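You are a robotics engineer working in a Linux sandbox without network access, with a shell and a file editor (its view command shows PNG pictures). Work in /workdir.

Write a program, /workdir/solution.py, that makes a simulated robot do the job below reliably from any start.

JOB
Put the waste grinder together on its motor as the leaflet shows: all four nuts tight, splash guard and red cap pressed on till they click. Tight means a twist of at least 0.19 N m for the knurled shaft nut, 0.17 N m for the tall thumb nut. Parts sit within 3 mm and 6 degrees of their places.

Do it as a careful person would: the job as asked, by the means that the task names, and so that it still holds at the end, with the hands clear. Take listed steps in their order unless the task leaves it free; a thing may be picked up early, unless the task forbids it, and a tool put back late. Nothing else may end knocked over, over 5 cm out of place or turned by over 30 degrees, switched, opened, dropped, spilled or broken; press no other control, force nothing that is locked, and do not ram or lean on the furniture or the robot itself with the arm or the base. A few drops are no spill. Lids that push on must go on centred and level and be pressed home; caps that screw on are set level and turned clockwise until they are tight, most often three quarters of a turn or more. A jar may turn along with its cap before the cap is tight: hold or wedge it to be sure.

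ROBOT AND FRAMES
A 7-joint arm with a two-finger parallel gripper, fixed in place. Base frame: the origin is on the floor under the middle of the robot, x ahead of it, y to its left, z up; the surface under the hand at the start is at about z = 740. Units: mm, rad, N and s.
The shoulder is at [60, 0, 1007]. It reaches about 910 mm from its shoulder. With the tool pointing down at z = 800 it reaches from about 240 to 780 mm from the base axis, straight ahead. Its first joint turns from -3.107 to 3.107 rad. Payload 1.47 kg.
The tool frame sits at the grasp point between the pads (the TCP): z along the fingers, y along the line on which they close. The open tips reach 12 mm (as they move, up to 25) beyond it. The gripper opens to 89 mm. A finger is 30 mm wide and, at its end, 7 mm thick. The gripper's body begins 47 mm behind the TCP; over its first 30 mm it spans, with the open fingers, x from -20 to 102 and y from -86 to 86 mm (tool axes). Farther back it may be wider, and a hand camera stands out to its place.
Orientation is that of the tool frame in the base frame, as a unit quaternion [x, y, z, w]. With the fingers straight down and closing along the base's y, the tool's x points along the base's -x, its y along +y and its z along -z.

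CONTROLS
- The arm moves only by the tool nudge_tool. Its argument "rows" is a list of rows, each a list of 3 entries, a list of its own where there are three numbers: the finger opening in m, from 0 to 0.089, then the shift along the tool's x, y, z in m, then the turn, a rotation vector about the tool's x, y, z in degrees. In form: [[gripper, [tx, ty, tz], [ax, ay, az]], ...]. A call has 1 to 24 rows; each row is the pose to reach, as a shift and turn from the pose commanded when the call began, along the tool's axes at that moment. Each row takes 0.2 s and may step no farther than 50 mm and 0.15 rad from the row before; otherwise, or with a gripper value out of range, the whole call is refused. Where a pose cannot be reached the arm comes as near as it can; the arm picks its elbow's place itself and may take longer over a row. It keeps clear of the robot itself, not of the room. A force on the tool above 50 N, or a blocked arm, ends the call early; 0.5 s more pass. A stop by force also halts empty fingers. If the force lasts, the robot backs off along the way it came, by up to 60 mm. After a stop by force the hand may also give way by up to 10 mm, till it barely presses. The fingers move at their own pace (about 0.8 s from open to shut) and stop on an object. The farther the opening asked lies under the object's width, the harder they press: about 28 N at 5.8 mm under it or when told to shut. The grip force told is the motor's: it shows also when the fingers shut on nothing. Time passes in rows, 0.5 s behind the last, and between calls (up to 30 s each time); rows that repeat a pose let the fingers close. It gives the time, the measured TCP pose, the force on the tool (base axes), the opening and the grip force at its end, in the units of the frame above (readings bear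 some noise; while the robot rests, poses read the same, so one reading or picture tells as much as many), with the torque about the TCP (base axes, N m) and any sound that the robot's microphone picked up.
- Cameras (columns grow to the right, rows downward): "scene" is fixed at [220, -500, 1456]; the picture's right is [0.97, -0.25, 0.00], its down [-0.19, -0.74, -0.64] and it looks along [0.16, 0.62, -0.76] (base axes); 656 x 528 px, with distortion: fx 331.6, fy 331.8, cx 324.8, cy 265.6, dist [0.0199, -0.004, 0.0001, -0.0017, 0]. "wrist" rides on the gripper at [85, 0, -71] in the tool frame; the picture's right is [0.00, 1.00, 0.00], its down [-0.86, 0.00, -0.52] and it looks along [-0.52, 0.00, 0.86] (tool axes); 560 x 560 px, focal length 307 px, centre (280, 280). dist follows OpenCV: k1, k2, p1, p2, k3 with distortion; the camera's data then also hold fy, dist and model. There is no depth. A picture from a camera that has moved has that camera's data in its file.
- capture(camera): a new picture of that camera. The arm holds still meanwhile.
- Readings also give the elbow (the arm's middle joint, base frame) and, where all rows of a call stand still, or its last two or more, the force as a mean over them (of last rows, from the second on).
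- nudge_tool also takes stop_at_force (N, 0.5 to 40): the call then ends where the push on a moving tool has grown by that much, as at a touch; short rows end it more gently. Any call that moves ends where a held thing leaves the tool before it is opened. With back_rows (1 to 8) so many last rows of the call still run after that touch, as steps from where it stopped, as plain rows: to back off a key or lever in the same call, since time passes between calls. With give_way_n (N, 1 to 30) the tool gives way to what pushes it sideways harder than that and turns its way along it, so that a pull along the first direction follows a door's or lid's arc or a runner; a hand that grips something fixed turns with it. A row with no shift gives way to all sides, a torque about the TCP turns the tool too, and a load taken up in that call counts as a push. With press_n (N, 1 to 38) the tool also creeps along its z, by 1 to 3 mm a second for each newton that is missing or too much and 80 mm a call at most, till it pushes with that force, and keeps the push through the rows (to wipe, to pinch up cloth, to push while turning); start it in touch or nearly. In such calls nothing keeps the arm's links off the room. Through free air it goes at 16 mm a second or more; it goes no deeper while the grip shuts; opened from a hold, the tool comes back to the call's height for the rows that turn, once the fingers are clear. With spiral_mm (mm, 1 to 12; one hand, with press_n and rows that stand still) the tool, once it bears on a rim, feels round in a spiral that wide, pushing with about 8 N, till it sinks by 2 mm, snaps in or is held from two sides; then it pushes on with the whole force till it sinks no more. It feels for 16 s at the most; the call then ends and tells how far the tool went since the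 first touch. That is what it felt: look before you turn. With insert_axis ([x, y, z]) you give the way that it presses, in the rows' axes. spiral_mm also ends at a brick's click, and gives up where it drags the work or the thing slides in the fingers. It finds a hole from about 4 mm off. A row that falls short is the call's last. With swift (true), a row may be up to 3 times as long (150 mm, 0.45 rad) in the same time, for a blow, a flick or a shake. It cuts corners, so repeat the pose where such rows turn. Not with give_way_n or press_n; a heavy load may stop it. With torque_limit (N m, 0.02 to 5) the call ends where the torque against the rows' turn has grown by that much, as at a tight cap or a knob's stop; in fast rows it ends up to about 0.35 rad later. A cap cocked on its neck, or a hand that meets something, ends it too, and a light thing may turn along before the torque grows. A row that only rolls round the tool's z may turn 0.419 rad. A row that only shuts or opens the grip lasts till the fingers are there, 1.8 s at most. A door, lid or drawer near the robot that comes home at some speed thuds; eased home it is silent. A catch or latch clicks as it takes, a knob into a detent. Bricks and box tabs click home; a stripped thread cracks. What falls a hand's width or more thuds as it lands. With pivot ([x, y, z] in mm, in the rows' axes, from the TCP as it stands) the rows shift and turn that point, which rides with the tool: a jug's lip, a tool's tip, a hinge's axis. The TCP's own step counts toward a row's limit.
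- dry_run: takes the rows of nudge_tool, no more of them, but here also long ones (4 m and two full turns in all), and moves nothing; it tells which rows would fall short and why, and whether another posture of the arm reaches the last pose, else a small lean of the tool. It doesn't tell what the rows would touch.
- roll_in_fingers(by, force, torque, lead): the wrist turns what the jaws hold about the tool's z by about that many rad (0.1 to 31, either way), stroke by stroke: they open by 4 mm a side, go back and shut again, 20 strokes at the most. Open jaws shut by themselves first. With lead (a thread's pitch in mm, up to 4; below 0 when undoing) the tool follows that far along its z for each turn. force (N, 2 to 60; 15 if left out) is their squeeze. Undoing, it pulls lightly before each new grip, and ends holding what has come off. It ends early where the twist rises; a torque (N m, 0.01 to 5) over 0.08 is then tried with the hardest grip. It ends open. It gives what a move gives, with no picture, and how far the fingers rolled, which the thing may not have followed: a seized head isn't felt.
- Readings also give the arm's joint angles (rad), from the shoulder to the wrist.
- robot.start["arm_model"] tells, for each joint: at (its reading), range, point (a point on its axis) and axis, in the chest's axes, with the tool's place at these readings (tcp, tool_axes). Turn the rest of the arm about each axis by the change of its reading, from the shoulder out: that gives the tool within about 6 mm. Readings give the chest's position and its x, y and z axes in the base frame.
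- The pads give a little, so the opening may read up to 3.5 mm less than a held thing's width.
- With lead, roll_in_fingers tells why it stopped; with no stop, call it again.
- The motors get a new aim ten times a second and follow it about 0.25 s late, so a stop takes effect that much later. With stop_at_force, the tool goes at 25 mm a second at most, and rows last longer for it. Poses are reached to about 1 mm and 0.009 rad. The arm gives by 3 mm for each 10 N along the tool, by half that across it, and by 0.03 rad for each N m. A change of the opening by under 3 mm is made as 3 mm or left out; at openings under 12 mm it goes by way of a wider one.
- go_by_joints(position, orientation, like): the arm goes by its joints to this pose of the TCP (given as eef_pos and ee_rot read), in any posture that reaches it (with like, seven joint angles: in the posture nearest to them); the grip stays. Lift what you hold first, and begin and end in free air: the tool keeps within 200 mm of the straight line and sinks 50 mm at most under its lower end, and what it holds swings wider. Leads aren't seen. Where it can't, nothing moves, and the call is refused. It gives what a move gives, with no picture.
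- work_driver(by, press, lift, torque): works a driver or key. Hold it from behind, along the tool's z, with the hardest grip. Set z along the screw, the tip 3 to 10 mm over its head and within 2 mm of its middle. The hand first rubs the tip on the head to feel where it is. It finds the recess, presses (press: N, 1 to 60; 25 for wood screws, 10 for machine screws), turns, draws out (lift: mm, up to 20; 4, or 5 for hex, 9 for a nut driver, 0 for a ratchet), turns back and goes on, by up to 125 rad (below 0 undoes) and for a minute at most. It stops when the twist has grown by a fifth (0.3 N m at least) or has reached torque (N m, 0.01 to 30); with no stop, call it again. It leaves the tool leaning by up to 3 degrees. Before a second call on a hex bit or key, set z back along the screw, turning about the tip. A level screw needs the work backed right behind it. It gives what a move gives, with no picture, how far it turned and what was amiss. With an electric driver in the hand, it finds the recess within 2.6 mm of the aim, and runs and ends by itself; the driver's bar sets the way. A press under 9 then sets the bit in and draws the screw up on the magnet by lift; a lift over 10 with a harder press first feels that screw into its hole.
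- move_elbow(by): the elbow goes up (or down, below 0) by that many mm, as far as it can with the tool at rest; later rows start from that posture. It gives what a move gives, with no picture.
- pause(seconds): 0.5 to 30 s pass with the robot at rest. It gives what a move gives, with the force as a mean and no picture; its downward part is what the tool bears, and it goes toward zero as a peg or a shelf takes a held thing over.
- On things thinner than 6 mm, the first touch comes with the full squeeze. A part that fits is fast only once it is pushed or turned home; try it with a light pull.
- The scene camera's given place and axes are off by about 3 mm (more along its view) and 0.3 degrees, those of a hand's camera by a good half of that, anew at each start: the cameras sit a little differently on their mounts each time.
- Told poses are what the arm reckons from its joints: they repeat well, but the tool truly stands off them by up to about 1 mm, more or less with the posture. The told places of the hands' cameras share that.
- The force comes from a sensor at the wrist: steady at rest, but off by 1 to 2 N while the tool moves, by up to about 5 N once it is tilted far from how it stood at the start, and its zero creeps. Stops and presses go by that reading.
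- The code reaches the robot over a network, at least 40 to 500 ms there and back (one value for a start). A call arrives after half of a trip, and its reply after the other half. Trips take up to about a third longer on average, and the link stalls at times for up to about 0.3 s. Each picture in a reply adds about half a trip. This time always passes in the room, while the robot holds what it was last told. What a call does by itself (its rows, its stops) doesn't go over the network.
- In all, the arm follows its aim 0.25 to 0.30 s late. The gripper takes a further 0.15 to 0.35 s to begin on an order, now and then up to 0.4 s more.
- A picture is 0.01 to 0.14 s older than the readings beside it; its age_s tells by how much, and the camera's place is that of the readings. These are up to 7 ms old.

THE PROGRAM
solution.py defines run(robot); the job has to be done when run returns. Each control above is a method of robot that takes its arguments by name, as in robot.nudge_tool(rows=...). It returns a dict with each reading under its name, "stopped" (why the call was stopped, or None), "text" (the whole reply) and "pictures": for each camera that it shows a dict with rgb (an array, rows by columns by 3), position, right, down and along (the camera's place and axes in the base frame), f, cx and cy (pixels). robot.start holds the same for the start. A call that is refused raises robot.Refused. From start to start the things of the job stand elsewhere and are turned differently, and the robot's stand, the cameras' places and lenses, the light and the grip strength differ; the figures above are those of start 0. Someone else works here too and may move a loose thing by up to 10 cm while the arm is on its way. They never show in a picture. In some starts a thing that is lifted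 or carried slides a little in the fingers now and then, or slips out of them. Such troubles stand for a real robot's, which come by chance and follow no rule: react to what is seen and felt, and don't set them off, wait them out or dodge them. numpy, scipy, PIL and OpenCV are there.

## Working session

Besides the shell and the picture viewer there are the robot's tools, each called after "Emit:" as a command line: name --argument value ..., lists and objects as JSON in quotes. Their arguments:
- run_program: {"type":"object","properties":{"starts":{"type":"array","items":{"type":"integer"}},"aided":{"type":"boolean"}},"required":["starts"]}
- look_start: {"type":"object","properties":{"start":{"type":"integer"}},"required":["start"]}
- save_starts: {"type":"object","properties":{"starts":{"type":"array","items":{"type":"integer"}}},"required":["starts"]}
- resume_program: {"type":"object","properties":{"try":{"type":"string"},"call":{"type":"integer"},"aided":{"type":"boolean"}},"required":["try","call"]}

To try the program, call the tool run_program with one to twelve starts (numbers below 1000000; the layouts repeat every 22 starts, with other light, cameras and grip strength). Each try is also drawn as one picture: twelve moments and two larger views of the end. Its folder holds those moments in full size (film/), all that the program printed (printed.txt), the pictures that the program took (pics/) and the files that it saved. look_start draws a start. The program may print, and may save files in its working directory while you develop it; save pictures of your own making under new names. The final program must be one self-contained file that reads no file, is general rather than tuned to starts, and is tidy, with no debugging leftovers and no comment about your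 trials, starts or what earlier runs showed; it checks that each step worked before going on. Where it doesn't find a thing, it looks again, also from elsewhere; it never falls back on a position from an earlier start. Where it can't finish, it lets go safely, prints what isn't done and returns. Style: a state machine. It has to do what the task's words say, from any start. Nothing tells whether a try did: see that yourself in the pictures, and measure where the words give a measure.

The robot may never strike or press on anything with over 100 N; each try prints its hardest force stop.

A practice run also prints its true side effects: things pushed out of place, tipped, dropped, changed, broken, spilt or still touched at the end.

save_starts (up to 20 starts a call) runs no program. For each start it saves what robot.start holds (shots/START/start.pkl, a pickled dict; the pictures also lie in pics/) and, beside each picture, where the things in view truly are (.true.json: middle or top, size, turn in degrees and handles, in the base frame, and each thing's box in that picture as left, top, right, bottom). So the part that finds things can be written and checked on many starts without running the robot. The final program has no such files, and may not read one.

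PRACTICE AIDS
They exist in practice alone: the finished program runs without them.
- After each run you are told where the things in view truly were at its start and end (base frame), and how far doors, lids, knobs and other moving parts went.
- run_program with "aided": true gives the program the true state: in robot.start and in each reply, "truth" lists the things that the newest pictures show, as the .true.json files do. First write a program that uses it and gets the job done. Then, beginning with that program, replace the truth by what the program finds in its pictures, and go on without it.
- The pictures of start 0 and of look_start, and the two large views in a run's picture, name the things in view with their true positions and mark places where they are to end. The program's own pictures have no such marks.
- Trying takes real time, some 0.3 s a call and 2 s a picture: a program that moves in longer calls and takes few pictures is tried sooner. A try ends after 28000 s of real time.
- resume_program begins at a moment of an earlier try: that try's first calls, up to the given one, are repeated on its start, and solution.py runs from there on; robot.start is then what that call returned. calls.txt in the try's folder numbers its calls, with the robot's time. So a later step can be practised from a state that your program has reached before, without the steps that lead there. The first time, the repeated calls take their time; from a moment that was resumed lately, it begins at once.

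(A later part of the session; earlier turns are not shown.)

Emit:
run_program --starts '[122,123,125,128,129,131,132,134,138,140,142,155]'

```text
start 122: the program ran to its end; ended at 1398 s after 786 calls; force stops 0; side effects: none; picture: runs/037_start122/film.png
truly, at the start (base frame, mm): shaft seal middle [100.0, 401.0, 744.0], turned 24.0 degrees; shaft spacer middle [255.0, 264.0, 745.0], turned 47.0 degrees; spinning plate middle [409.0, 275.0, 748.0], turned -137.0 degrees; swivel lug middle [127.0, 484.0, 746.0], turned -81.0 degrees; swivel lug middle [479.0, 140.0, 746.0], turned 10.0 degrees; grind ring middle [511.0, 385.0, 760.0], turned 60.0 degrees; grinder hopper middle [216.0, 659.0, 781.0], turned -37.0 degrees; knurled shaft nut middle [152.0, 309.0, 748.0], turned -65.0 degrees; tall thumb nut middle [181.0, 351.0, 751.0], turned 171.0 degrees; tall thumb nut middle [141.0, 436.0, 750.0], turned 148.0 degrees; tall thumb nut middle [287.0, 327.0, 750.0], turned -150.0 degrees; splash guard middle [0.0, 490.0, 748.0], turned 78.0 degrees; inlet cap middle [150.0, 537.0, 749.0], turned 166.0 degrees; grinder motor middle [324.0, 465.0, 814.0], turned -45.0 degrees; nut holder middle [356.0, 179.0, 751.0], turned -45.0 degrees
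truly, at the end (base frame, mm): spinning plate middle [313.0, 455.0, 870.0], turned -46.0 degrees; swivel lug middle [339.0, 428.0, 870.0], turned -48.0 degrees; swivel lug middle [287.0, 481.0, 870.0], turned 136.0 degrees; grinder hopper middle [319.0, 459.0, 896.0], turned -45.0 degrees; knurled shaft nut middle [313.0, 455.0, 886.0], turned -7.0 degrees; tall thumb nut middle [239.0, 489.0, 888.0], turned 126.0 degrees; tall thumb nut middle [348.0, 380.0, 888.0], turned -177.0 degrees; tall thumb nut middle [371.0, 513.0, 888.0], turned 45.0 degrees; splash guard middle [314.0, 454.0, 935.0], turned 48.0 degrees; inlet cap middle [268.0, 407.0, 923.0], turned 106.0 degrees; grinder motor middle [323.0, 465.0, 814.0], turned -45.0 degrees; nut holder middle [355.0, 181.0, 751.0], turned -43.0 degrees; leaflet middle [502.0, 702.0, 873.0], turned -41.0 degrees
Trouble: the lug is not in the fingers
Trouble: stopped while lifting: stopped in row 6: the held thing left the tool; the commanded pose is now the measured one
Trouble: stopped while lifting: stopped in row 2: the held thing left the tool; the commanded pose is now the measured one
The grinder is together.

start 123: the program ran to its end; ended at 1457 s after 725 calls; force stops 0; side effects: none; picture: runs/037_start123/film.png
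truly, at the start (base frame, mm): shaft seal middle [380.0, 240.0, 744.0], turned 148.0 degrees; shaft spacer middle [323.0, 230.0, 745.0], turned 30.0 degrees; spinning plate middle [501.0, 204.0, 748.0], turned -45.0 degrees; swivel lug middle [253.0, 330.0, 746.0], turned 40.0 degrees; swivel lug middle [303.0, 284.0, 746.0], turned 120.0 degrees; grind ring middle [616.0, 307.0, 760.0], turned 170.0 degrees; grinder hopper middle [287.0, 587.0, 781.0], turned -43.0 degrees; knurled shaft nut middle [537.0, 86.0, 748.0], turned 72.0 degrees; tall thumb nut middle [417.0, 139.0, 755.0], turned 72.0 degrees; tall thumb nut middle [646.0, 162.0, 751.0], turned 168.0 degrees; tall thumb nut middle [310.0, 180.0, 751.0], turned 99.0 degrees; splash guard middle [163.0, 410.0, 748.0], turned -27.0 degrees; inlet cap middle [234.0, 276.0, 749.0], turned -65.0 degrees; nut holder middle [419.0, 94.0, 751.0], turned -32.0 degrees; housing seal middle [571.0, -30.0, 743.0], turned -45.0 degrees; grinder motor middle [394.0, 394.0, 814.0], turned -45.0 degrees
truly, at the end (base frame, mm): spinning plate middle [384.0, 384.0, 870.0], turned -47.0 degrees; swivel lug middle [358.0, 411.0, 870.0], turned 135.0 degrees; swivel lug middle [409.0, 357.0, 870.0], turned -47.0 degrees; grinder hopper middle [390.0, 389.0, 896.0], turned -45.0 degrees; knurled shaft nut middle [384.0, 384.0, 886.0], turned 174.0 degrees; tall thumb nut middle [442.0, 442.0, 888.0], turned -49.0 degrees; tall thumb nut middle [418.0, 309.0, 888.0], turned 132.0 degrees; tall thumb nut middle [310.0, 419.0, 888.0], turned 31.0 degrees; splash guard middle [385.0, 384.0, 935.0], turned -44.0 degrees; inlet cap middle [338.0, 338.0, 923.0], turned -94.0 degrees; grinder motor middle [394.0, 394.0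, 814.0], turned -45.0 degrees; nut holder middle [419.0, 95.0, 751.0], turned -30.0 degrees; leaflet middle [524.0, 657.0, 873.0], turned -48.0 degrees
Trouble: the fingers met something by the thumb nut
The grinder is together.

start 125: the program ran to its end; ended at 1619 s after 866 calls; force stops 0; side effects: none; picture: runs/037_start125/film.png
truly, at the start (base frame, mm): shaft seal middle [351.0, -280.0, 744.0], turned -56.0 degrees; shaft spacer middle [33.0, -491.0, 745.0], turned -114.0 degrees; spinning plate middle [190.0, -595.0, 748.0], turned -84.0 degrees; swivel lug middle [304.0, -382.0, 746.0], turned 66.0 degrees; swivel lug middle [337.0, -334.0, 746.0], turned 121.0 degrees; grind ring middle [370.0, -635.0, 760.0], turned -147.0 degrees; grinder hopper middle [624.0, -332.0, 781.0], turned -124.0 degrees; knurled shaft nut middle [284.0, -245.0, 748.0], turned 153.0 degrees; tall thumb nut middle [139.0, -447.0, 755.0], turned 127.0 degrees; tall thumb nut middle [68.0, -550.0, 751.0], turned -150.0 degrees; tall thumb nut middle [300.0, -486.0, 750.0], turned 91.0 degrees; splash guard middle [453.0, -154.0, 748.0], turned 63.0 degrees; inlet cap middle [523.0, -83.0, 749.0], turned 121.0 degrees; grinder motor middle [429.0, -430.0, 814.0], turned -135.0 degrees; nut holder middle [164.0, -441.0, 751.0], turned -120.0 degrees
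truly, at the end (base frame, mm): spinning plate middle [419.0, -419.0, 870.0], turned -139.0 degrees; swivel lug middle [391.0, -444.0, 870.0], turned -141.0 degrees; grind ring middle [419.0, -419.0, 863.0], turned -175.0 degrees; grinder hopper middle [425.0, -425.0, 896.0], turned -135.0 degrees; knurled shaft nut middle [419.0, -419.0, 886.0], turned 45.0 degrees; tall thumb nut middle [454.0, -345.0, 888.0], turned 102.0 degrees; tall thumb nut middle [477.0, -478.0, 888.0], turned -127.0 degrees; tall thumb nut middle [345.0, -454.0, 888.0], turned -32.0 degrees; splash guard middle [420.0, -420.0, 935.0], turned 17.0 degrees; inlet cap middle [373.0, -373.0, 923.0], turned -149.0 degrees; grinder motor middle [429.0, -430.0, 814.0], turned -135.0 degrees; nut holder middle [164.0, -438.0, 751.0], turned -119.0 degrees; leaflet middle [589.0, -689.0, 873.0], turned -137.0 degrees
Trouble: stopped on the way: stopped in row 1: the held thing left the tool; the commanded pose is now the measured one
The grinder is together.

start 128: the program ran to its end; ended at 1260 s after 733 calls; force stops 0; side effects: none; picture: runs/037_start128/film.png
truly, at the start (base frame, mm): shaft seal middle [287.0, 430.0, 744.0], turned 121.0 degrees; shaft spacer middle [312.0, 558.0, 745.0], turned -112.0 degrees; spinning plate middle [487.0, 82.0, 748.0], turned 91.0 degrees; swivel lug middle [621.0, 270.0, 746.0], turned -127.0 degrees; swivel lug middle [314.0, 272.0, 746.0], turned 60.0 degrees; grind ring middle [444.0, -66.0, 760.0], turned -82.0 degrees; grinder hopper middle [568.0, 491.0, 781.0], turned -84.0 degrees; knurled shaft nut middle [556.0, -44.0, 748.0], turned -40.0 degrees; tall thumb nut middle [375.0, 227.0, 751.0], turned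 141.0 degrees; tall thumb nut middle [355.0, 145.0, 750.0], turned -159.0 degrees; tall thumb nut middle [294.0, 188.0, 750.0], turned -159.0 degrees; splash guard middle [387.0, 463.0, 748.0], turned -33.0 degrees; inlet cap middle [646.0, 179.0, 749.0], turned -158.0 degrees; grinder motor middle [507.0, 250.0, 814.0], turned -90.0 degrees; nut holder middle [328.0, 25.0, 751.0], turned -90.0 degrees
truly, at the end (base frame, mm): spinning plate middle [493.0, 251.0, 870.0], turned 90.0 degrees; swivel lug middle [493.0, 214.0, 870.0], turned -89.0 degrees; swivel lug middle [493.0, 289.0, 870.0], turned 90.0 degrees; grinder hopper middle [501.0, 251.0, 896.0], turned -90.0 degrees; knurled shaft nut middle [493.0, 250.0, 886.0], turned 18.0 degrees; tall thumb nut middle [465.0, 173.0, 888.0], turned 51.0 degrees; tall thumb nut middle [465.0, 328.0, 888.0], turned 103.0 degrees; tall thumb nut middle [575.0, 251.0, 888.0], turned -44.0 degrees; splash guard middle [494.0, 251.0, 935.0], turned -51.0 degrees; inlet cap middle [428.0, 251.0, 923.0], turned 129.0 degrees; grinder motor middle [507.0, 250.0, 814.0], turned -90.0 degrees; nut holder middle [325.0, 24.0, 751.0], turned -92.0 degrees; leaflet middle [802.0, 192.0, 873.0], turned -91.0 degrees
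The grinder is together.

start 129: the program ran to its end; ended at 1134 s after 688 calls; force stops 0; side effects: none; picture: runs/037_start129/film.png
truly, at the start (base frame, mm): shaft seal middle [493.0, 64.0, 744.0], turned 89.0 degrees; shaft spacer middle [426.0, -36.0, 745.0], turned -133.0 degrees; spinning plate middle [548.0, -210.0, 748.0], turned -90.0 degrees; swivel lug middle [428.0, 96.0, 746.0], turned 128.0 degrees; swivel lug middle [446.0, 40.0, 746.0], turned 91.0 degrees; grind ring middle [720.0, -204.0, 760.0], turned -85.0 degrees; grinder hopper middle [638.0, 200.0, 781.0], turned -7.0 degrees; knurled shaft nut middle [449.0, -117.0, 748.0], turned 62.0 degrees; tall thumb nut middle [529.0, -325.0, 750.0], turned -132.0 degrees; tall thumb nut middle [557.0, -122.0, 751.0], turned -6.0 degrees; tall thumb nut middle [456.0, -37.0, 750.0], turned -143.0 degrees; splash guard middle [386.0, 272.0, 748.0], turned -27.0 degrees; inlet cap middle [487.0, 222.0, 749.0], turned 140.0 degrees; grinder motor middle [607.0, 0.0, 814.0], turned -90.0 degrees; nut holder middle [428.0, -225.0, 751.0], turned -90.0 degrees
truly, at the end (base frame, mm): spinning plate middle [593.0, -1.0, 870.0], turned -93.0 degrees; swivel lug middle [595.0, 37.0, 870.0], turned 88.0 degrees; swivel lug middle [591.0, -38.0, 870.0], turned -93.0 degrees; grinder hopper middle [601.0, 0.0, 896.0], turned -90.0 degrees; knurled shaft nut middle [593.0, 0.0, 886.0], turned 31.0 degrees; tall thumb nut middle [565.0, 77.0, 888.0], turned -95.0 degrees; tall thumb nut middle [565.0, -77.0, 888.0], turned -4.0 degrees; tall thumb nut middle [675.0, 0.0, 888.0], turned -16.0 degrees; splash guard middle [594.0, 0.0, 935.0], turned -39.0 degrees;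 inlet cap middle [528.0, 0.0, 923.0], turned 111.0 degrees; grinder motor middle [608.0, 0.0, 814.0], turned -90.0 degrees; nut holder middle [428.0, -225.0, 751.0], turned -89.0 degrees; leaflet middle [920.0, 0.0, 873.0], turned -90.0 degrees
The grinder is together.

start 131: the program ran to its end; ended at 1191 s after 713 calls; force stops 0; side effects: none; picture: runs/037_start131/film.png
truly, at the start (base frame, mm): shaft seal middle [329.0, 415.0, 744.0], turned 71.0 degrees; shaft spacer middle [443.0, 273.0, 745.0], turned -69.0 degrees; spinning plate middle [506.0, -35.0, 748.0], turned -141.0 degrees; swivel lug middle [353.0, 306.0, 746.0], turned -116.0 degrees; swivel lug middle [436.0, 115.0, 746.0], turned 97.0 degrees; grind ring middle [665.0, -63.0, 760.0], turned -88.0 degrees; grinder hopper middle [632.0, 362.0, 781.0], turned -102.0 degrees; knurled shaft nut middle [341.0, 259.0, 748.0], turned 65.0 degrees; tall thumb nut middle [702.0, 101.0, 751.0], turned 33.0 degrees; tall thumb nut middle [545.0, -187.0, 751.0], turned 63.0 degrees; tall thumb nut middle [383.0, 121.0, 750.0], turned 121.0 degrees; splash guard middle [450.0, 380.0, 748.0], turned -150.0 degrees; inlet cap middle [354.0, 195.0, 749.0], turned 97.0 degrees; grinder motor middle [557.0, 150.0, 814.0], turned -90.0 degrees
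truly, at the end (base frame, mm): spinning plate middle [543.0, 150.0, 870.0], turned -93.0 degrees; swivel lug middle [545.0, 187.0, 870.0], turned 86.0 degrees; swivel lug middle [541.0, 112.0, 870.0], turned -95.0 degrees; grinder hopper middle [551.0, 150.0, 896.0], turned -90.0 degrees; knurled shaft nut middle [543.0, 150.0, 886.0], turned 79.0 degrees; tall thumb nut middle [515.0, 73.0, 888.0], turned 109.0 degrees; tall thumb nut middle [515.0, 227.0, 888.0], turned 116.0 degrees; tall thumb nut middle [625.0, 150.0, 888.0], turned 28.0 degrees; splash guard middle [544.0, 150.0, 935.0], turned -180.0 degrees; inlet cap middle [478.0, 150.0, 923.0], turned 69.0 degrees; grinder motor middle [558.0, 150.0, 814.0], turned -90.0 degrees; nut holder middle [377.0, -75.0, 751.0], turned -91.0 degrees; leaflet middle [871.0, 30.0, 873.0], turned -92.0 degrees
The grinder is together.

start 132: the program ran to its end; ended at 1402 s after 809 calls; force stops 0; side effects: none; picture: runs/037_start132/film.png
truly, at the start (base frame, mm): shaft seal middle [294.0, 265.0, 744.0], turned -108.0 degrees; shaft spacer middle [276.0, -207.0, 745.0], turned -5.0 degrees; spinning plate middle [449.0, -269.0, 748.0], turned 83.0 degrees; swivel lug middle [370.0, 162.0, 746.0], turned 48.0 degrees; swivel lug middle [423.0, -143.0, 746.0], turned -17.0 degrees; grind ring middle [672.0, -250.0, 760.0], turned 107.0 degrees; grinder hopper middle [560.0, 254.0, 781.0], turned -87.0 degrees; knurled shaft nut middle [632.0, -73.0, 748.0], turned 90.0 degrees; tall thumb nut middle [276.0, 98.0, 750.0], turned -141.0 degrees; tall thumb nut middle [332.0, -300.0, 751.0], turned -174.0 degrees; tall thumb nut middle [363.0, 53.0, 751.0], turned 147.0 degrees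; splash guard middle [395.0, 275.0, 748.0], turned 111.0 degrees; inlet cap middle [349.0, -70.0, 749.0], turned 41.0 degrees; grinder motor middle [507.0, 50.0, 814.0], turned -90.0 degrees
truly, at the end (base frame, mm): spinning plate middle [493.0, 47.0, 870.0], turned 85.0 degrees; swivel lug middle [496.0, 85.0, 870.0], turned 85.0 degrees; swivel lug middle [490.0, 10.0, 870.0], turned -96.0 degrees; grinder hopper middle [501.0, 47.0, 896.0], turned -92.0 degrees; knurled shaft nut middle [493.0, 47.0, 886.0], turned -150.0 degrees; tall thumb nut middle [462.0, -29.0, 888.0], turned 72.0 degrees; tall thumb nut middle [574.0, 45.0, 888.0], turned -53.0 degrees; tall thumb nut middle [467.0, 125.0, 888.0], turned 111.0 degrees; splash guard middle [493.0, 48.0, 935.0], turned 96.0 degrees; inlet cap middle [428.0, 49.0, 923.0], turned 115.0 degrees; grinder motor middle [507.0, 47.0, 814.0], turned -92.0 degrees; nut holder middle [322.0, -173.0, 751.0], turned -85.0 degrees; leaflet middle [776.0, 97.0, 873.0], turned -88.0 degrees
Trouble: stopped while lifting: stopped in row 6: the held thing left the tool; the commanded pose is now the measured one
Trouble: stopped on the way: stopped in row 3: the held thing left the tool; the commanded pose is now the measured one
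The grinder is together.

start 134: the program ran to its end; ended at 1438 s after 815 calls; force stops 0; side effects: none; picture: runs/037_start134/film.png
truly, at the start (base frame, mm): shaft seal middle [329.0, 266.0, 744.0], turned 47.0 degrees; shaft spacer middle [378.0, 236.0, 745.0], turned -125.0 degrees; spinning plate middle [581.0, 199.0, 748.0], turned 150.0 degrees; swivel lug middle [348.0, 202.0, 746.0], turned -77.0 degrees; swivel lug middle [411.0, 279.0, 746.0], turned 13.0 degrees; grind ring middle [709.0, 285.0, 760.0], turned -128.0 degrees; grinder hopper middle [306.0, 611.0, 781.0], turned 66.0 degrees; knurled shaft nut middle [585.0, 432.0, 748.0], turned -32.0 degrees; tall thumb nut middle [295.0, 352.0, 750.0], turned 171.0 degrees; tall thumb nut middle [529.0, 306.0, 750.0], turned 137.0 degrees; tall thumb nut middle [540.0, 69.0, 750.0], turned -136.0 degrees; splash guard middle [163.0, 462.0, 748.0], turned -77.0 degrees; inlet cap middle [246.0, 406.0, 749.0], turned 34.0 degrees; grinder motor middle [430.0, 430.0, 814.0], turned -45.0 degrees
truly, at the end (base frame, mm): spinning plate middle [420.0, 419.0, 870.0], turned 132.0 degrees; swivel lug middle [395.0, 447.0, 870.0], turned 135.0 degrees; swivel lug middle [445.0, 391.0, 870.0], turned -48.0 degrees; grinder hopper middle [425.0, 426.0, 896.0], turned -45.0 degrees; knurled shaft nut middle [420.0, 420.0, 886.0], turned 56.0 degrees; tall thumb nut middle [478.0, 477.0, 888.0], turned 30.0 degrees; tall thumb nut middle [345.0, 454.0, 888.0], turned -24.0 degrees; tall thumb nut middle [454.0, 345.0, 888.0], turned 74.0 degrees; splash guard middle [420.0, 420.0, 935.0], turned -105.0 degrees; inlet cap middle [373.0, 374.0, 923.0], turned 5.0 degrees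; grinder motor middle [430.0, 430.0, 814.0], turned -45.0 degrees; nut holder middle [460.0, 144.0, 751.0], turned -45.0 degrees; leaflet middle [656.0, 643.0, 873.0], turned -41.0 degrees
Trouble: the seal is not in the fingers
Trouble: stopped while lifting: stopped in row 3: the held thing left the tool; the commanded pose is now the measured one
Trouble: stopped while lifting: stopped in row 4: the held thing left the tool; the commanded pose is now the measured one
The grinder is together.

start 138: the program ran to its end; ended at 1117 s after 679 calls; force stops 0; side effects: none; picture: runs/037_start138/film.png
truly, at the start (base frame, mm): shaft seal middle [560.0, -83.0, 744.0], turned -76.0 degrees; shaft spacer middle [755.0, 69.0, 745.0], turned -79.0 degrees; spinning plate middle [529.0, -201.0, 748.0], turned 72.0 degrees; swivel lug middle [410.0, 4.0, 746.0], turned -16.0 degrees; swivel lug middle [426.0, -277.0, 746.0], turned 151.0 degrees; grind ring middle [709.0, -227.0, 760.0], turned -18.0 degrees; grinder hopper middle [664.0, 261.0, 781.0], turned -86.0 degrees; knurled shaft nut middle [395.0, 63.0, 748.0], turned 68.0 degrees; tall thumb nut middle [495.0, 32.0, 750.0], turned 154.0 degrees; tall thumb nut middle [461.0, 163.0, 751.0], turned 144.0 degrees; tall thumb nut middle [382.0, -181.0, 750.0], turned -58.0 degrees; splash guard middle [477.0, 308.0, 748.0], turned 75.0 degrees; inlet cap middle [412.0, 143.0, 749.0], turned -6.0 degrees; nut holder middle [430.0, -175.0, 751.0], turned -90.0 degrees; grinder motor middle [607.0, 50.0, 814.0], turned -90.0 degrees
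truly, at the end (base frame, mm): spinning plate middle [593.0, 50.0, 870.0], turned 87.0 degrees; swivel lug middle [595.0, 87.0, 870.0], turned 87.0 degrees; swivel lug middle [591.0, 12.0, 870.0], turned -93.0 degrees; grinder hopper middle [601.0, 50.0, 896.0], turned -89.0 degrees; knurled shaft nut middle [593.0, 50.0, 886.0], turned 125.0 degrees; tall thumb nut middle [565.0, -27.0, 888.0], turned 57.0 degrees; tall thumb nut middle [675.0, 51.0, 888.0], turned -17.0 degrees; tall thumb nut middle [565.0, 127.0, 888.0], turned -65.0 degrees; splash guard middle [593.0, 50.0, 935.0], turned 61.0 degrees; inlet cap middle [527.0, 49.0, 923.0], turned -35.0 degrees; grinder motor middle [607.0, 50.0, 814.0], turned -90.0 degrees; nut holder middle [430.0, -176.0, 751.0], turned -89.0 degrees; leaflet middle [915.0, 7.0, 873.0], turned -87.0 degrees
The grinder is together.

start 140: the program ran to its end; ended at 1437 s after 759 calls; force stops 0; side effects: none; picture: runs/037_start140/film.png
truly, at the start (base frame, mm): shaft seal middle [291.0, 169.0, 744.0], turned 142.0 degrees; shaft spacer middle [463.0, 238.0, 745.0], turned -89.0 degrees; spinning plate middle [462.0, -285.0, 748.0], turned 7.0 degrees; swivel lug middle [452.0, 170.0, 746.0], turned -25.0 degrees; swivel lug middle [359.0, -97.0, 746.0], turned -51.0 degrees; grind ring middle [600.0, -196.0, 760.0], turned 178.0 degrees; grinder hopper middle [585.0, 232.0, 781.0], turned 1.0 degrees; knurled shaft nut middle [397.0, 75.0, 748.0], turned -100.0 degrees; tall thumb nut middle [300.0, -7.0, 750.0], turned 143.0 degrees; tall thumb nut middle [342.0, -325.0, 750.0], turned 151.0 degrees; tall thumb nut middle [479.0, -176.0, 750.0], turned -177.0 degrees; splash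 guard middle [350.0, 272.0, 748.0], turned 179.0 degrees; inlet cap middle [327.0, 109.0, 749.0], turned -99.0 degrees; grinder motor middle [507.0, 0.0, 814.0], turned -90.0 degrees; nut holder middle [328.0, -225.0, 751.0], turned -90.0 degrees
truly, at the end (base frame, mm): spinning plate middle [493.0, 0.0, 870.0], turned 91.0 degrees; swivel lug middle [494.0, -38.0, 870.0], turned -90.0 degrees; swivel lug middle [493.0, 37.0, 870.0], turned 93.0 degrees; grinder hopper middle [500.0, -1.0, 896.0], turned -90.0 degrees; knurled shaft nut middle [493.0, 0.0, 886.0], turned 21.0 degrees; tall thumb nut middle [465.0, 77.0, 888.0], turned -76.0 degrees; tall thumb nut middle [575.0, 0.0, 888.0], turned 9.0 degrees; tall thumb nut middle [465.0, -77.0, 888.0], turned 77.0 degrees; splash guard middle [493.0, -1.0, 935.0], turned 163.0 degrees; inlet cap middle [427.0, 0.0, 923.0], turned -129.0 degrees; grinder motor middle [508.0, 0.0, 814.0], turned -90.0 degrees; nut holder middle [330.0, -226.0, 751.0], turned -90.0 degrees; leaflet middle [803.0, -121.0, 873.0], turned -86.0 degrees
The grinder is together.

start 142: the program ran to its end; ended at 1621 s after 910 calls; force stops 0; side effects: none; picture: runs/037_start142/film.png
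truly, at the start (base frame, mm): shaft seal middle [168.0, 366.0, 744.0], turned -18.0 degrees; shaft spacer middle [270.0, 349.0, 745.0], turned -36.0 degrees; spinning plate middle [524.0, 175.0, 748.0], turned -31.0 degrees; swivel lug middle [275.0, 288.0, 746.0], turned -113.0 degrees; swivel lug middle [276.0, 435.0, 746.0], turned 128.0 degrees; grind ring middle [607.0, 290.0, 760.0], turned 133.0 degrees; grinder hopper middle [333.0, 560.0, 781.0], turned -49.0 degrees; knurled shaft nut middle [409.0, 210.0, 748.0], turned 96.0 degrees; tall thumb nut middle [599.0, 53.0, 750.0], turned -120.0 degrees; tall thumb nut middle [367.0, 124.0, 750.0], turned -76.0 degrees; tall thumb nut middle [350.0, 227.0, 751.0], turned 151.0 degrees; splash guard middle [81.0, 439.0, 748.0], turned 18.0 degrees; inlet cap middle [538.0, 429.0, 749.0], turned 61.0 degrees; grinder motor middle [430.0, 359.0, 814.0], turned -45.0 degrees
truly, at the end (base frame, mm): spinning plate middle [423.0, 347.0, 870.0], turned -50.0 degrees; swivel lug middle [399.0, 375.0, 870.0], turned 131.0 degrees; swivel lug middle [447.0, 317.0, 870.0], turned -52.0 degrees; grinder hopper middle [430.0, 352.0, 896.0], turned -50.0 degrees; knurled shaft nut middle [423.0, 347.0, 886.0], turned 91.0 degrees; tall thumb nut middle [352.0, 387.0, 888.0], turned 23.0 degrees; tall thumb nut middle [486.0, 399.0, 888.0], turned 53.0 degrees; tall thumb nut middle [451.0, 270.0, 888.0], turned 96.0 degrees; splash guard middle [424.0, 347.0, 935.0], turned 73.0 degrees; inlet cap middle [374.0, 304.0, 923.0], turned -63.0 degrees; grinder motor middle [434.0, 356.0, 814.0], turned -50.0 degrees; nut holder middle [460.0, 73.0, 751.0], turned -45.0 degrees; leaflet middle [724.0, 501.0, 873.0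], turned -46.0 degrees
Trouble: stopped while lifting: stopped in row 2: the held thing left the tool; the commanded pose is now the measured one
Trouble: stopped while lifting: stopped in row 1: the held thing left the tool; the commanded pose is now the measured one
Trouble: stopped on the way: stopped in row 4: the held thing left the tool; the commanded pose is now the measured one
The grinder is together.

start 155: the program ran to its end; ended at 1607 s after 782 calls; force stops 0; side effects: none; picture: runs/037_start155/film.png
truly, at the start (base frame, mm): shaft seal middle [365.0, 312.0, 744.0], turned 147.0 degrees; shaft spacer middle [545.0, 661.0, 745.0], turned 12.0 degrees; spinning plate middle [569.0, 373.0, 748.0], turned -151.0 degrees; swivel lug middle [388.0, 267.0, 746.0], turned -81.0 degrees; swivel lug middle [317.0, 369.0, 746.0], turned 93.0 degrees; grind ring middle [761.0, 413.0, 760.0], turned 30.0 degrees; grinder hopper middle [316.0, 685.0, 781.0], turned 44.0 degrees; knurled shaft nut middle [399.0, 397.0, 748.0], turned -91.0 degrees; tall thumb nut middle [644.0, 243.0, 750.0], turned -62.0 degrees; tall thumb nut middle [302.0, 442.0, 751.0], turned 21.0 degrees; tall thumb nut middle [729.0, 278.0, 751.0], turned -30.0 degrees; splash guard middle [160.0, 596.0, 748.0], turned 48.0 degrees; inlet cap middle [319.0, 495.0, 749.0], turned 128.0 degrees; grinder motor middle [465.0, 536.0, 814.0], turned -45.0 degrees; nut holder middle [497.0, 250.0, 751.0], turned -45.0 degrees
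truly, at the end (base frame, mm): spinning plate middle [454.0, 525.0, 870.0], turned 134.0 degrees; swivel lug middle [428.0, 552.0, 870.0], turned 137.0 degrees; swivel lug middle [480.0, 498.0, 870.0], turned -47.0 degrees; grinder hopper middle [461.0, 530.0, 896.0], turned -45.0 degrees; knurled shaft nut middle [454.0, 525.0, 886.0], turned -93.0 degrees; tall thumb nut middle [380.0, 560.0, 888.0], turned 41.0 degrees; tall thumb nut middle [513.0, 582.0, 888.0], turned 142.0 degrees; tall thumb nut middle [488.0, 450.0, 888.0], turned -7.0 degrees; splash guard middle [455.0, 525.0, 935.0], turned 1.0 degrees; inlet cap middle [408.0, 479.0, 923.0], turned -23.0 degrees; grinder motor middle [465.0, 535.0, 814.0], turned -45.0 degrees; nut holder middle [496.0, 249.0, 751.0], turned -44.0 degrees; leaflet middle [628.0, 792.0, 873.0], turned -50.0 degrees
The grinder is together.
```

```bash
cd /workdir; for r in runs/037_*; do echo -n "${r#runs/037_start} "; grep -h 'tighten' $r/log.txt | awk '{printf "%s/%s/F%s ", $2,$4,$NF}'; grep -c 'press True' $r/log.txt; awk '/plan +== /{k=$4" "$6} /check/{ if (k ~ /lug|plate/) {s=$0; sub(/.*check +/,"",s); printf "   %s %s|", k, s} } END{print ""}' $r/log.txt | sed 's/  */ /g;s/\[ /[/g;s/lug plate/L/g;s/plate motor/P/g'; grep 'TROUBLE\|REPLAN\|REFUSED\|examine\|-> table\|thud\|fell' $r/log.txt | sed 's/stopped in row/row/;s/ top  *$//;s/Trouble//;s/the commanded pose is now the measured one//;s/  */ /g;s/the held thing left the tool/LEFT/' | cut -c1-120; done
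```

```text
122 0.38/6.13/F4 0.25/6.09/F4 0.32/6.05/F8 0.31/6.10/F5 2
 P 0.69/297 [0.1 -0.9 -0.2] | L 0.65/74 [-0.7 -0.1 -0.2] | L 0.75/61 [-0.2 -0.1 -1.2] |
 99 grip TROUBLE ('the lug is not in the fingers') open 0.0 sq 22.4 F [ 0. 0. -0.1]
 536 carry TROUBLE ('stopped while lifting: row 6: LEFT; ') open 0.0 sq 22.0 F [ 0.5 0.3 -0.4]
 557 plan == thumb nut -> table cost -6.8 lean -8 j7 -2.1 (10s)
 587 carry TROUBLE ('stopped while lifting: row 2: LEFT; ') open 0.0 sq 21.5 F [ 0.6 0.1 -0.1]
123 0.33/6.08/F3 0.32/6.06/F5 0.28/6.08/F4 0.28/6.12/F5 2
 P 0.69/311 [-0.3 -0.5 -0.2] | L 0.73/60 [-0.7 -0.5 0.3] | L 0.75/60 [-0.6 0.3 0.4] |
 34 plan == thumb nut -> table cost -0.2 lean -8 j7 -0.7 (10s)
 39 grip TROUBLE ('the fingers met something by the thumb nut') open 41.2 sq 0.2 F [0. 0.8 1. ]
 60 plan == thumb nut -> table cost -2.4 lean -8 j7 1.0 (11s)
125 0.36/6.10/F4 0.32/6.09/F4 0.29/6.11/F5 0.29/6.15/F4 2
 P 0.67/305 [-0.5 -0.7 0.1] | lug table 0.75/84 [-0.9 0. -0.8] | L 0.76/60 [-0.4 -1. 2.4] | lug table 0.66/84 [-0.3 0.2 1.5] | L 0.74/75 [-0.2 0.9 -7.8] | L 0.71/70 [-0.6 0.9 0.4] |
 > REFUSED 16 go_by_joints it found no way there; nothing moved
 38 plan == thumb nut -> table cost -2.2 lean 8 j7 -0.6 (6s)
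 60 approach 0.04/97 off 0.4 top lug38 sea3 REPLAN 
 > REFUSED 67 go_by_joints it found no way there; nothing moved
 155 plan == lug -> table cost -4.0 lean -6 j7 -2.9 (17s)
 196 plan == lug -> table cost -3.0 lean -6 j7 2.4 h3 (8s)
 512 carry TROUBLE ('stopped on the way: row 1: LEFT; ') open 0.0 sq 19.2 F [ 0.5 -0.1 0.3]
 > REFUSED 517 go_by_joints it found no way there; nothing moved
 > REFUSED 528 go_by_joints it found no way there; nothing moved
 654 plan == thumb nut -> table cost 1.7 lean -8 j7 2.1 h4 (9s)
128 0.43/6.05/F5 0.27/6.05/F5 0.31/6.10/F5 0.33/6.10/F6 2
 P 0.73/302 [1. -0.3 0.1] | L 0.66/71 [0.3 -0. 1.2] | L 0.72/60 [-0.2 0.2 -0.6] |
129 0.30/6.09/F3 0.28/6.09/F5 0.31/6.09/F4 0.30/6.08/F5 1
 P 0.71/308 [-0.2 -0.7 -0.1] | L 0.72/61 [-0.1 -0.4 -0.1] | L 0.75/71 [0.1 0.6 0.5] |
131 0.32/6.14/F5 0.35/6.05/F4 0.35/6.08/F3 0.28/6.11/F4 2
 P 0.76/312 [0.1 -0.7 -0. ] | L 0.78/61 [-0.7 0. -2.3] | lug table 0.72/85 [-0.6 -0.1 -4.8] | L 0.77/74 [-0.8 0.6 0.3] |
 119 plan == lug -> table cost 1.4 lean -4 j7 -2.9 h3 (6s)
132 0.34/6.09/F3 0.28/6.05/F3 0.31/6.06/F4 0.33/6.05/F7 1
 P 0.70/304 [-0.4 -0.6 -0.2] | L 0.74/77 [-0.4 -0.4 -3.5] | L 0.71/71 [-0.8 -0.9 -0.8] | lug table 0.69/94 [0.3 3.7 -2.2] | L 0.72/70 [0.5 0.5 0.7] |
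 34 approach 0.00/96 off 1.5 top sea0 REPLAN 
 > 136 heard: thud | row 6: LEFT; 
 134 carry TROUBLE ('stopped while lifting: row 6: LEFT; ') open 0.0 sq 23.0 F [ 0.2 -0.3 0.1]
 156 examine lug was tilt 0 views 4 best 0.69 | lug 0.69 tilt 0 mouth 0.12 0.01 
 203 plan == lug -> table cost 9.1 lean -20 j7 -0.3 h10 
 367 carry TROUBLE ('stopped on the way: row 3: LEFT; ') open 36.0 sq 2.0 F [ 0.3 -0.1 0.7]
134 0.35/6.07/F7 0.28/6.10/F3 0.31/6.09/F3 0.27/6.07/F4 2
 P 0.66/293 [-0.7 -1. 0.3] | L 0.76/65 [-1. -0.9 3.5] | L 0.64/70 [-0.6 -1.3 -2.2] | L 0.74/71 [-0.3 0.7 -0.1] |
 50 seat TROUBLE ('the seal is not in the fingers') open 25.4 sq 0.0 F [0.4 0.1 0.2]
 78 carry TROUBLE ('stopped while lifting: row 3: LEFT; ') open 25.4 sq 0.0 F [0.4 0.5 0.3]
 127 carry TROUBLE ('stopped while lifting: row 4: LEFT; ') open 0.0 sq 20.6 F [ 0.1 0.3 -0.1]
 151 examine spacer was tilt 0 views 4 best 0.66 | spacer 0.66 tilt 0 
138 0.31/6.08/F3 0.30/6.09/F3 0.25/6.13/F4 0.34/6.09/F3 1
 P 0.66/310 [-0.3 -1. -0.4] | L 0.66/71 [-0.8 -0.9 -0.4] | L 0.73/64 [0.5 -0.2 -0.4] |
140 0.37/6.04/F6 0.34/6.07/F8 0.28/6.08/F5 0.27/6.04/F7 2
 P 0.63/305 [0.1 -0.2 -0.4] | L 0.66/77 [-1.1 -0.7 -8.1] | L 0.67/75 [-1.1 -1.1 3.1] | L 0.73/60 [-1.4 -1.6 1.5] | L 0.71/70 [0.3 1. 1.3] |
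 573 plan == thumb nut -> table cost -7.6 lean -2 j7 1.4 (13s)
142 0.37/6.05/F6 0.27/6.09/F6 0.23/6.11/F6 0.31/6.10/F7 2
 P 0.72/309 [-0. -0.3 0.1] | L 0.66/74 [-0.6 0. 0.1] | L 0.68/72 [-0.1 0.1 -0.2] |
 54 approach 0.00/80 off 0.8 top spa0 REPLAN 
 87 carry TROUBLE ('stopped while lifting: row 2: LEFT; ') open 0.0 sq 21.0 F [-0.3 -0.2 -0.5]
 109 examine spacer was tilt 0 views 4 best 0.67 | spacer 0.67 tilt 0 
 646 plan == thumb nut -> table cost -3.3 lean -9 j7 2.2 (5s)
 680 carry TROUBLE ('stopped while lifting: row 1: LEFT; ') open 0.0 sq 19.3 F [-0.4 0. -1.2]
 737 carry TROUBLE ('stopped on the way: row 4: LEFT; ') open 0.0 sq 18.9 F [-0.9 0.2 -1.2]
155 0.34/6.07/F5 0.27/5.99/F8 0.27/6.11/F4 0.32/6.12/F4 2
 P 0.72/307 [0.2 0.1 0.2] | L 0.78/72 [-0.4 0.7 -0. ] | L 0.78/61 [0.1 -0.5 2.5] |
 54 plan == spacer -> table cost 8.2 lean 45 j7 1.5 h3 
 252 plan == ring -> table cost -2.7 lean 19 j7 -0.7 (8s)
 573 plan == thumb nut -> table cost -0.5 lean 12 j7 -0.6 h4 (5s)
```

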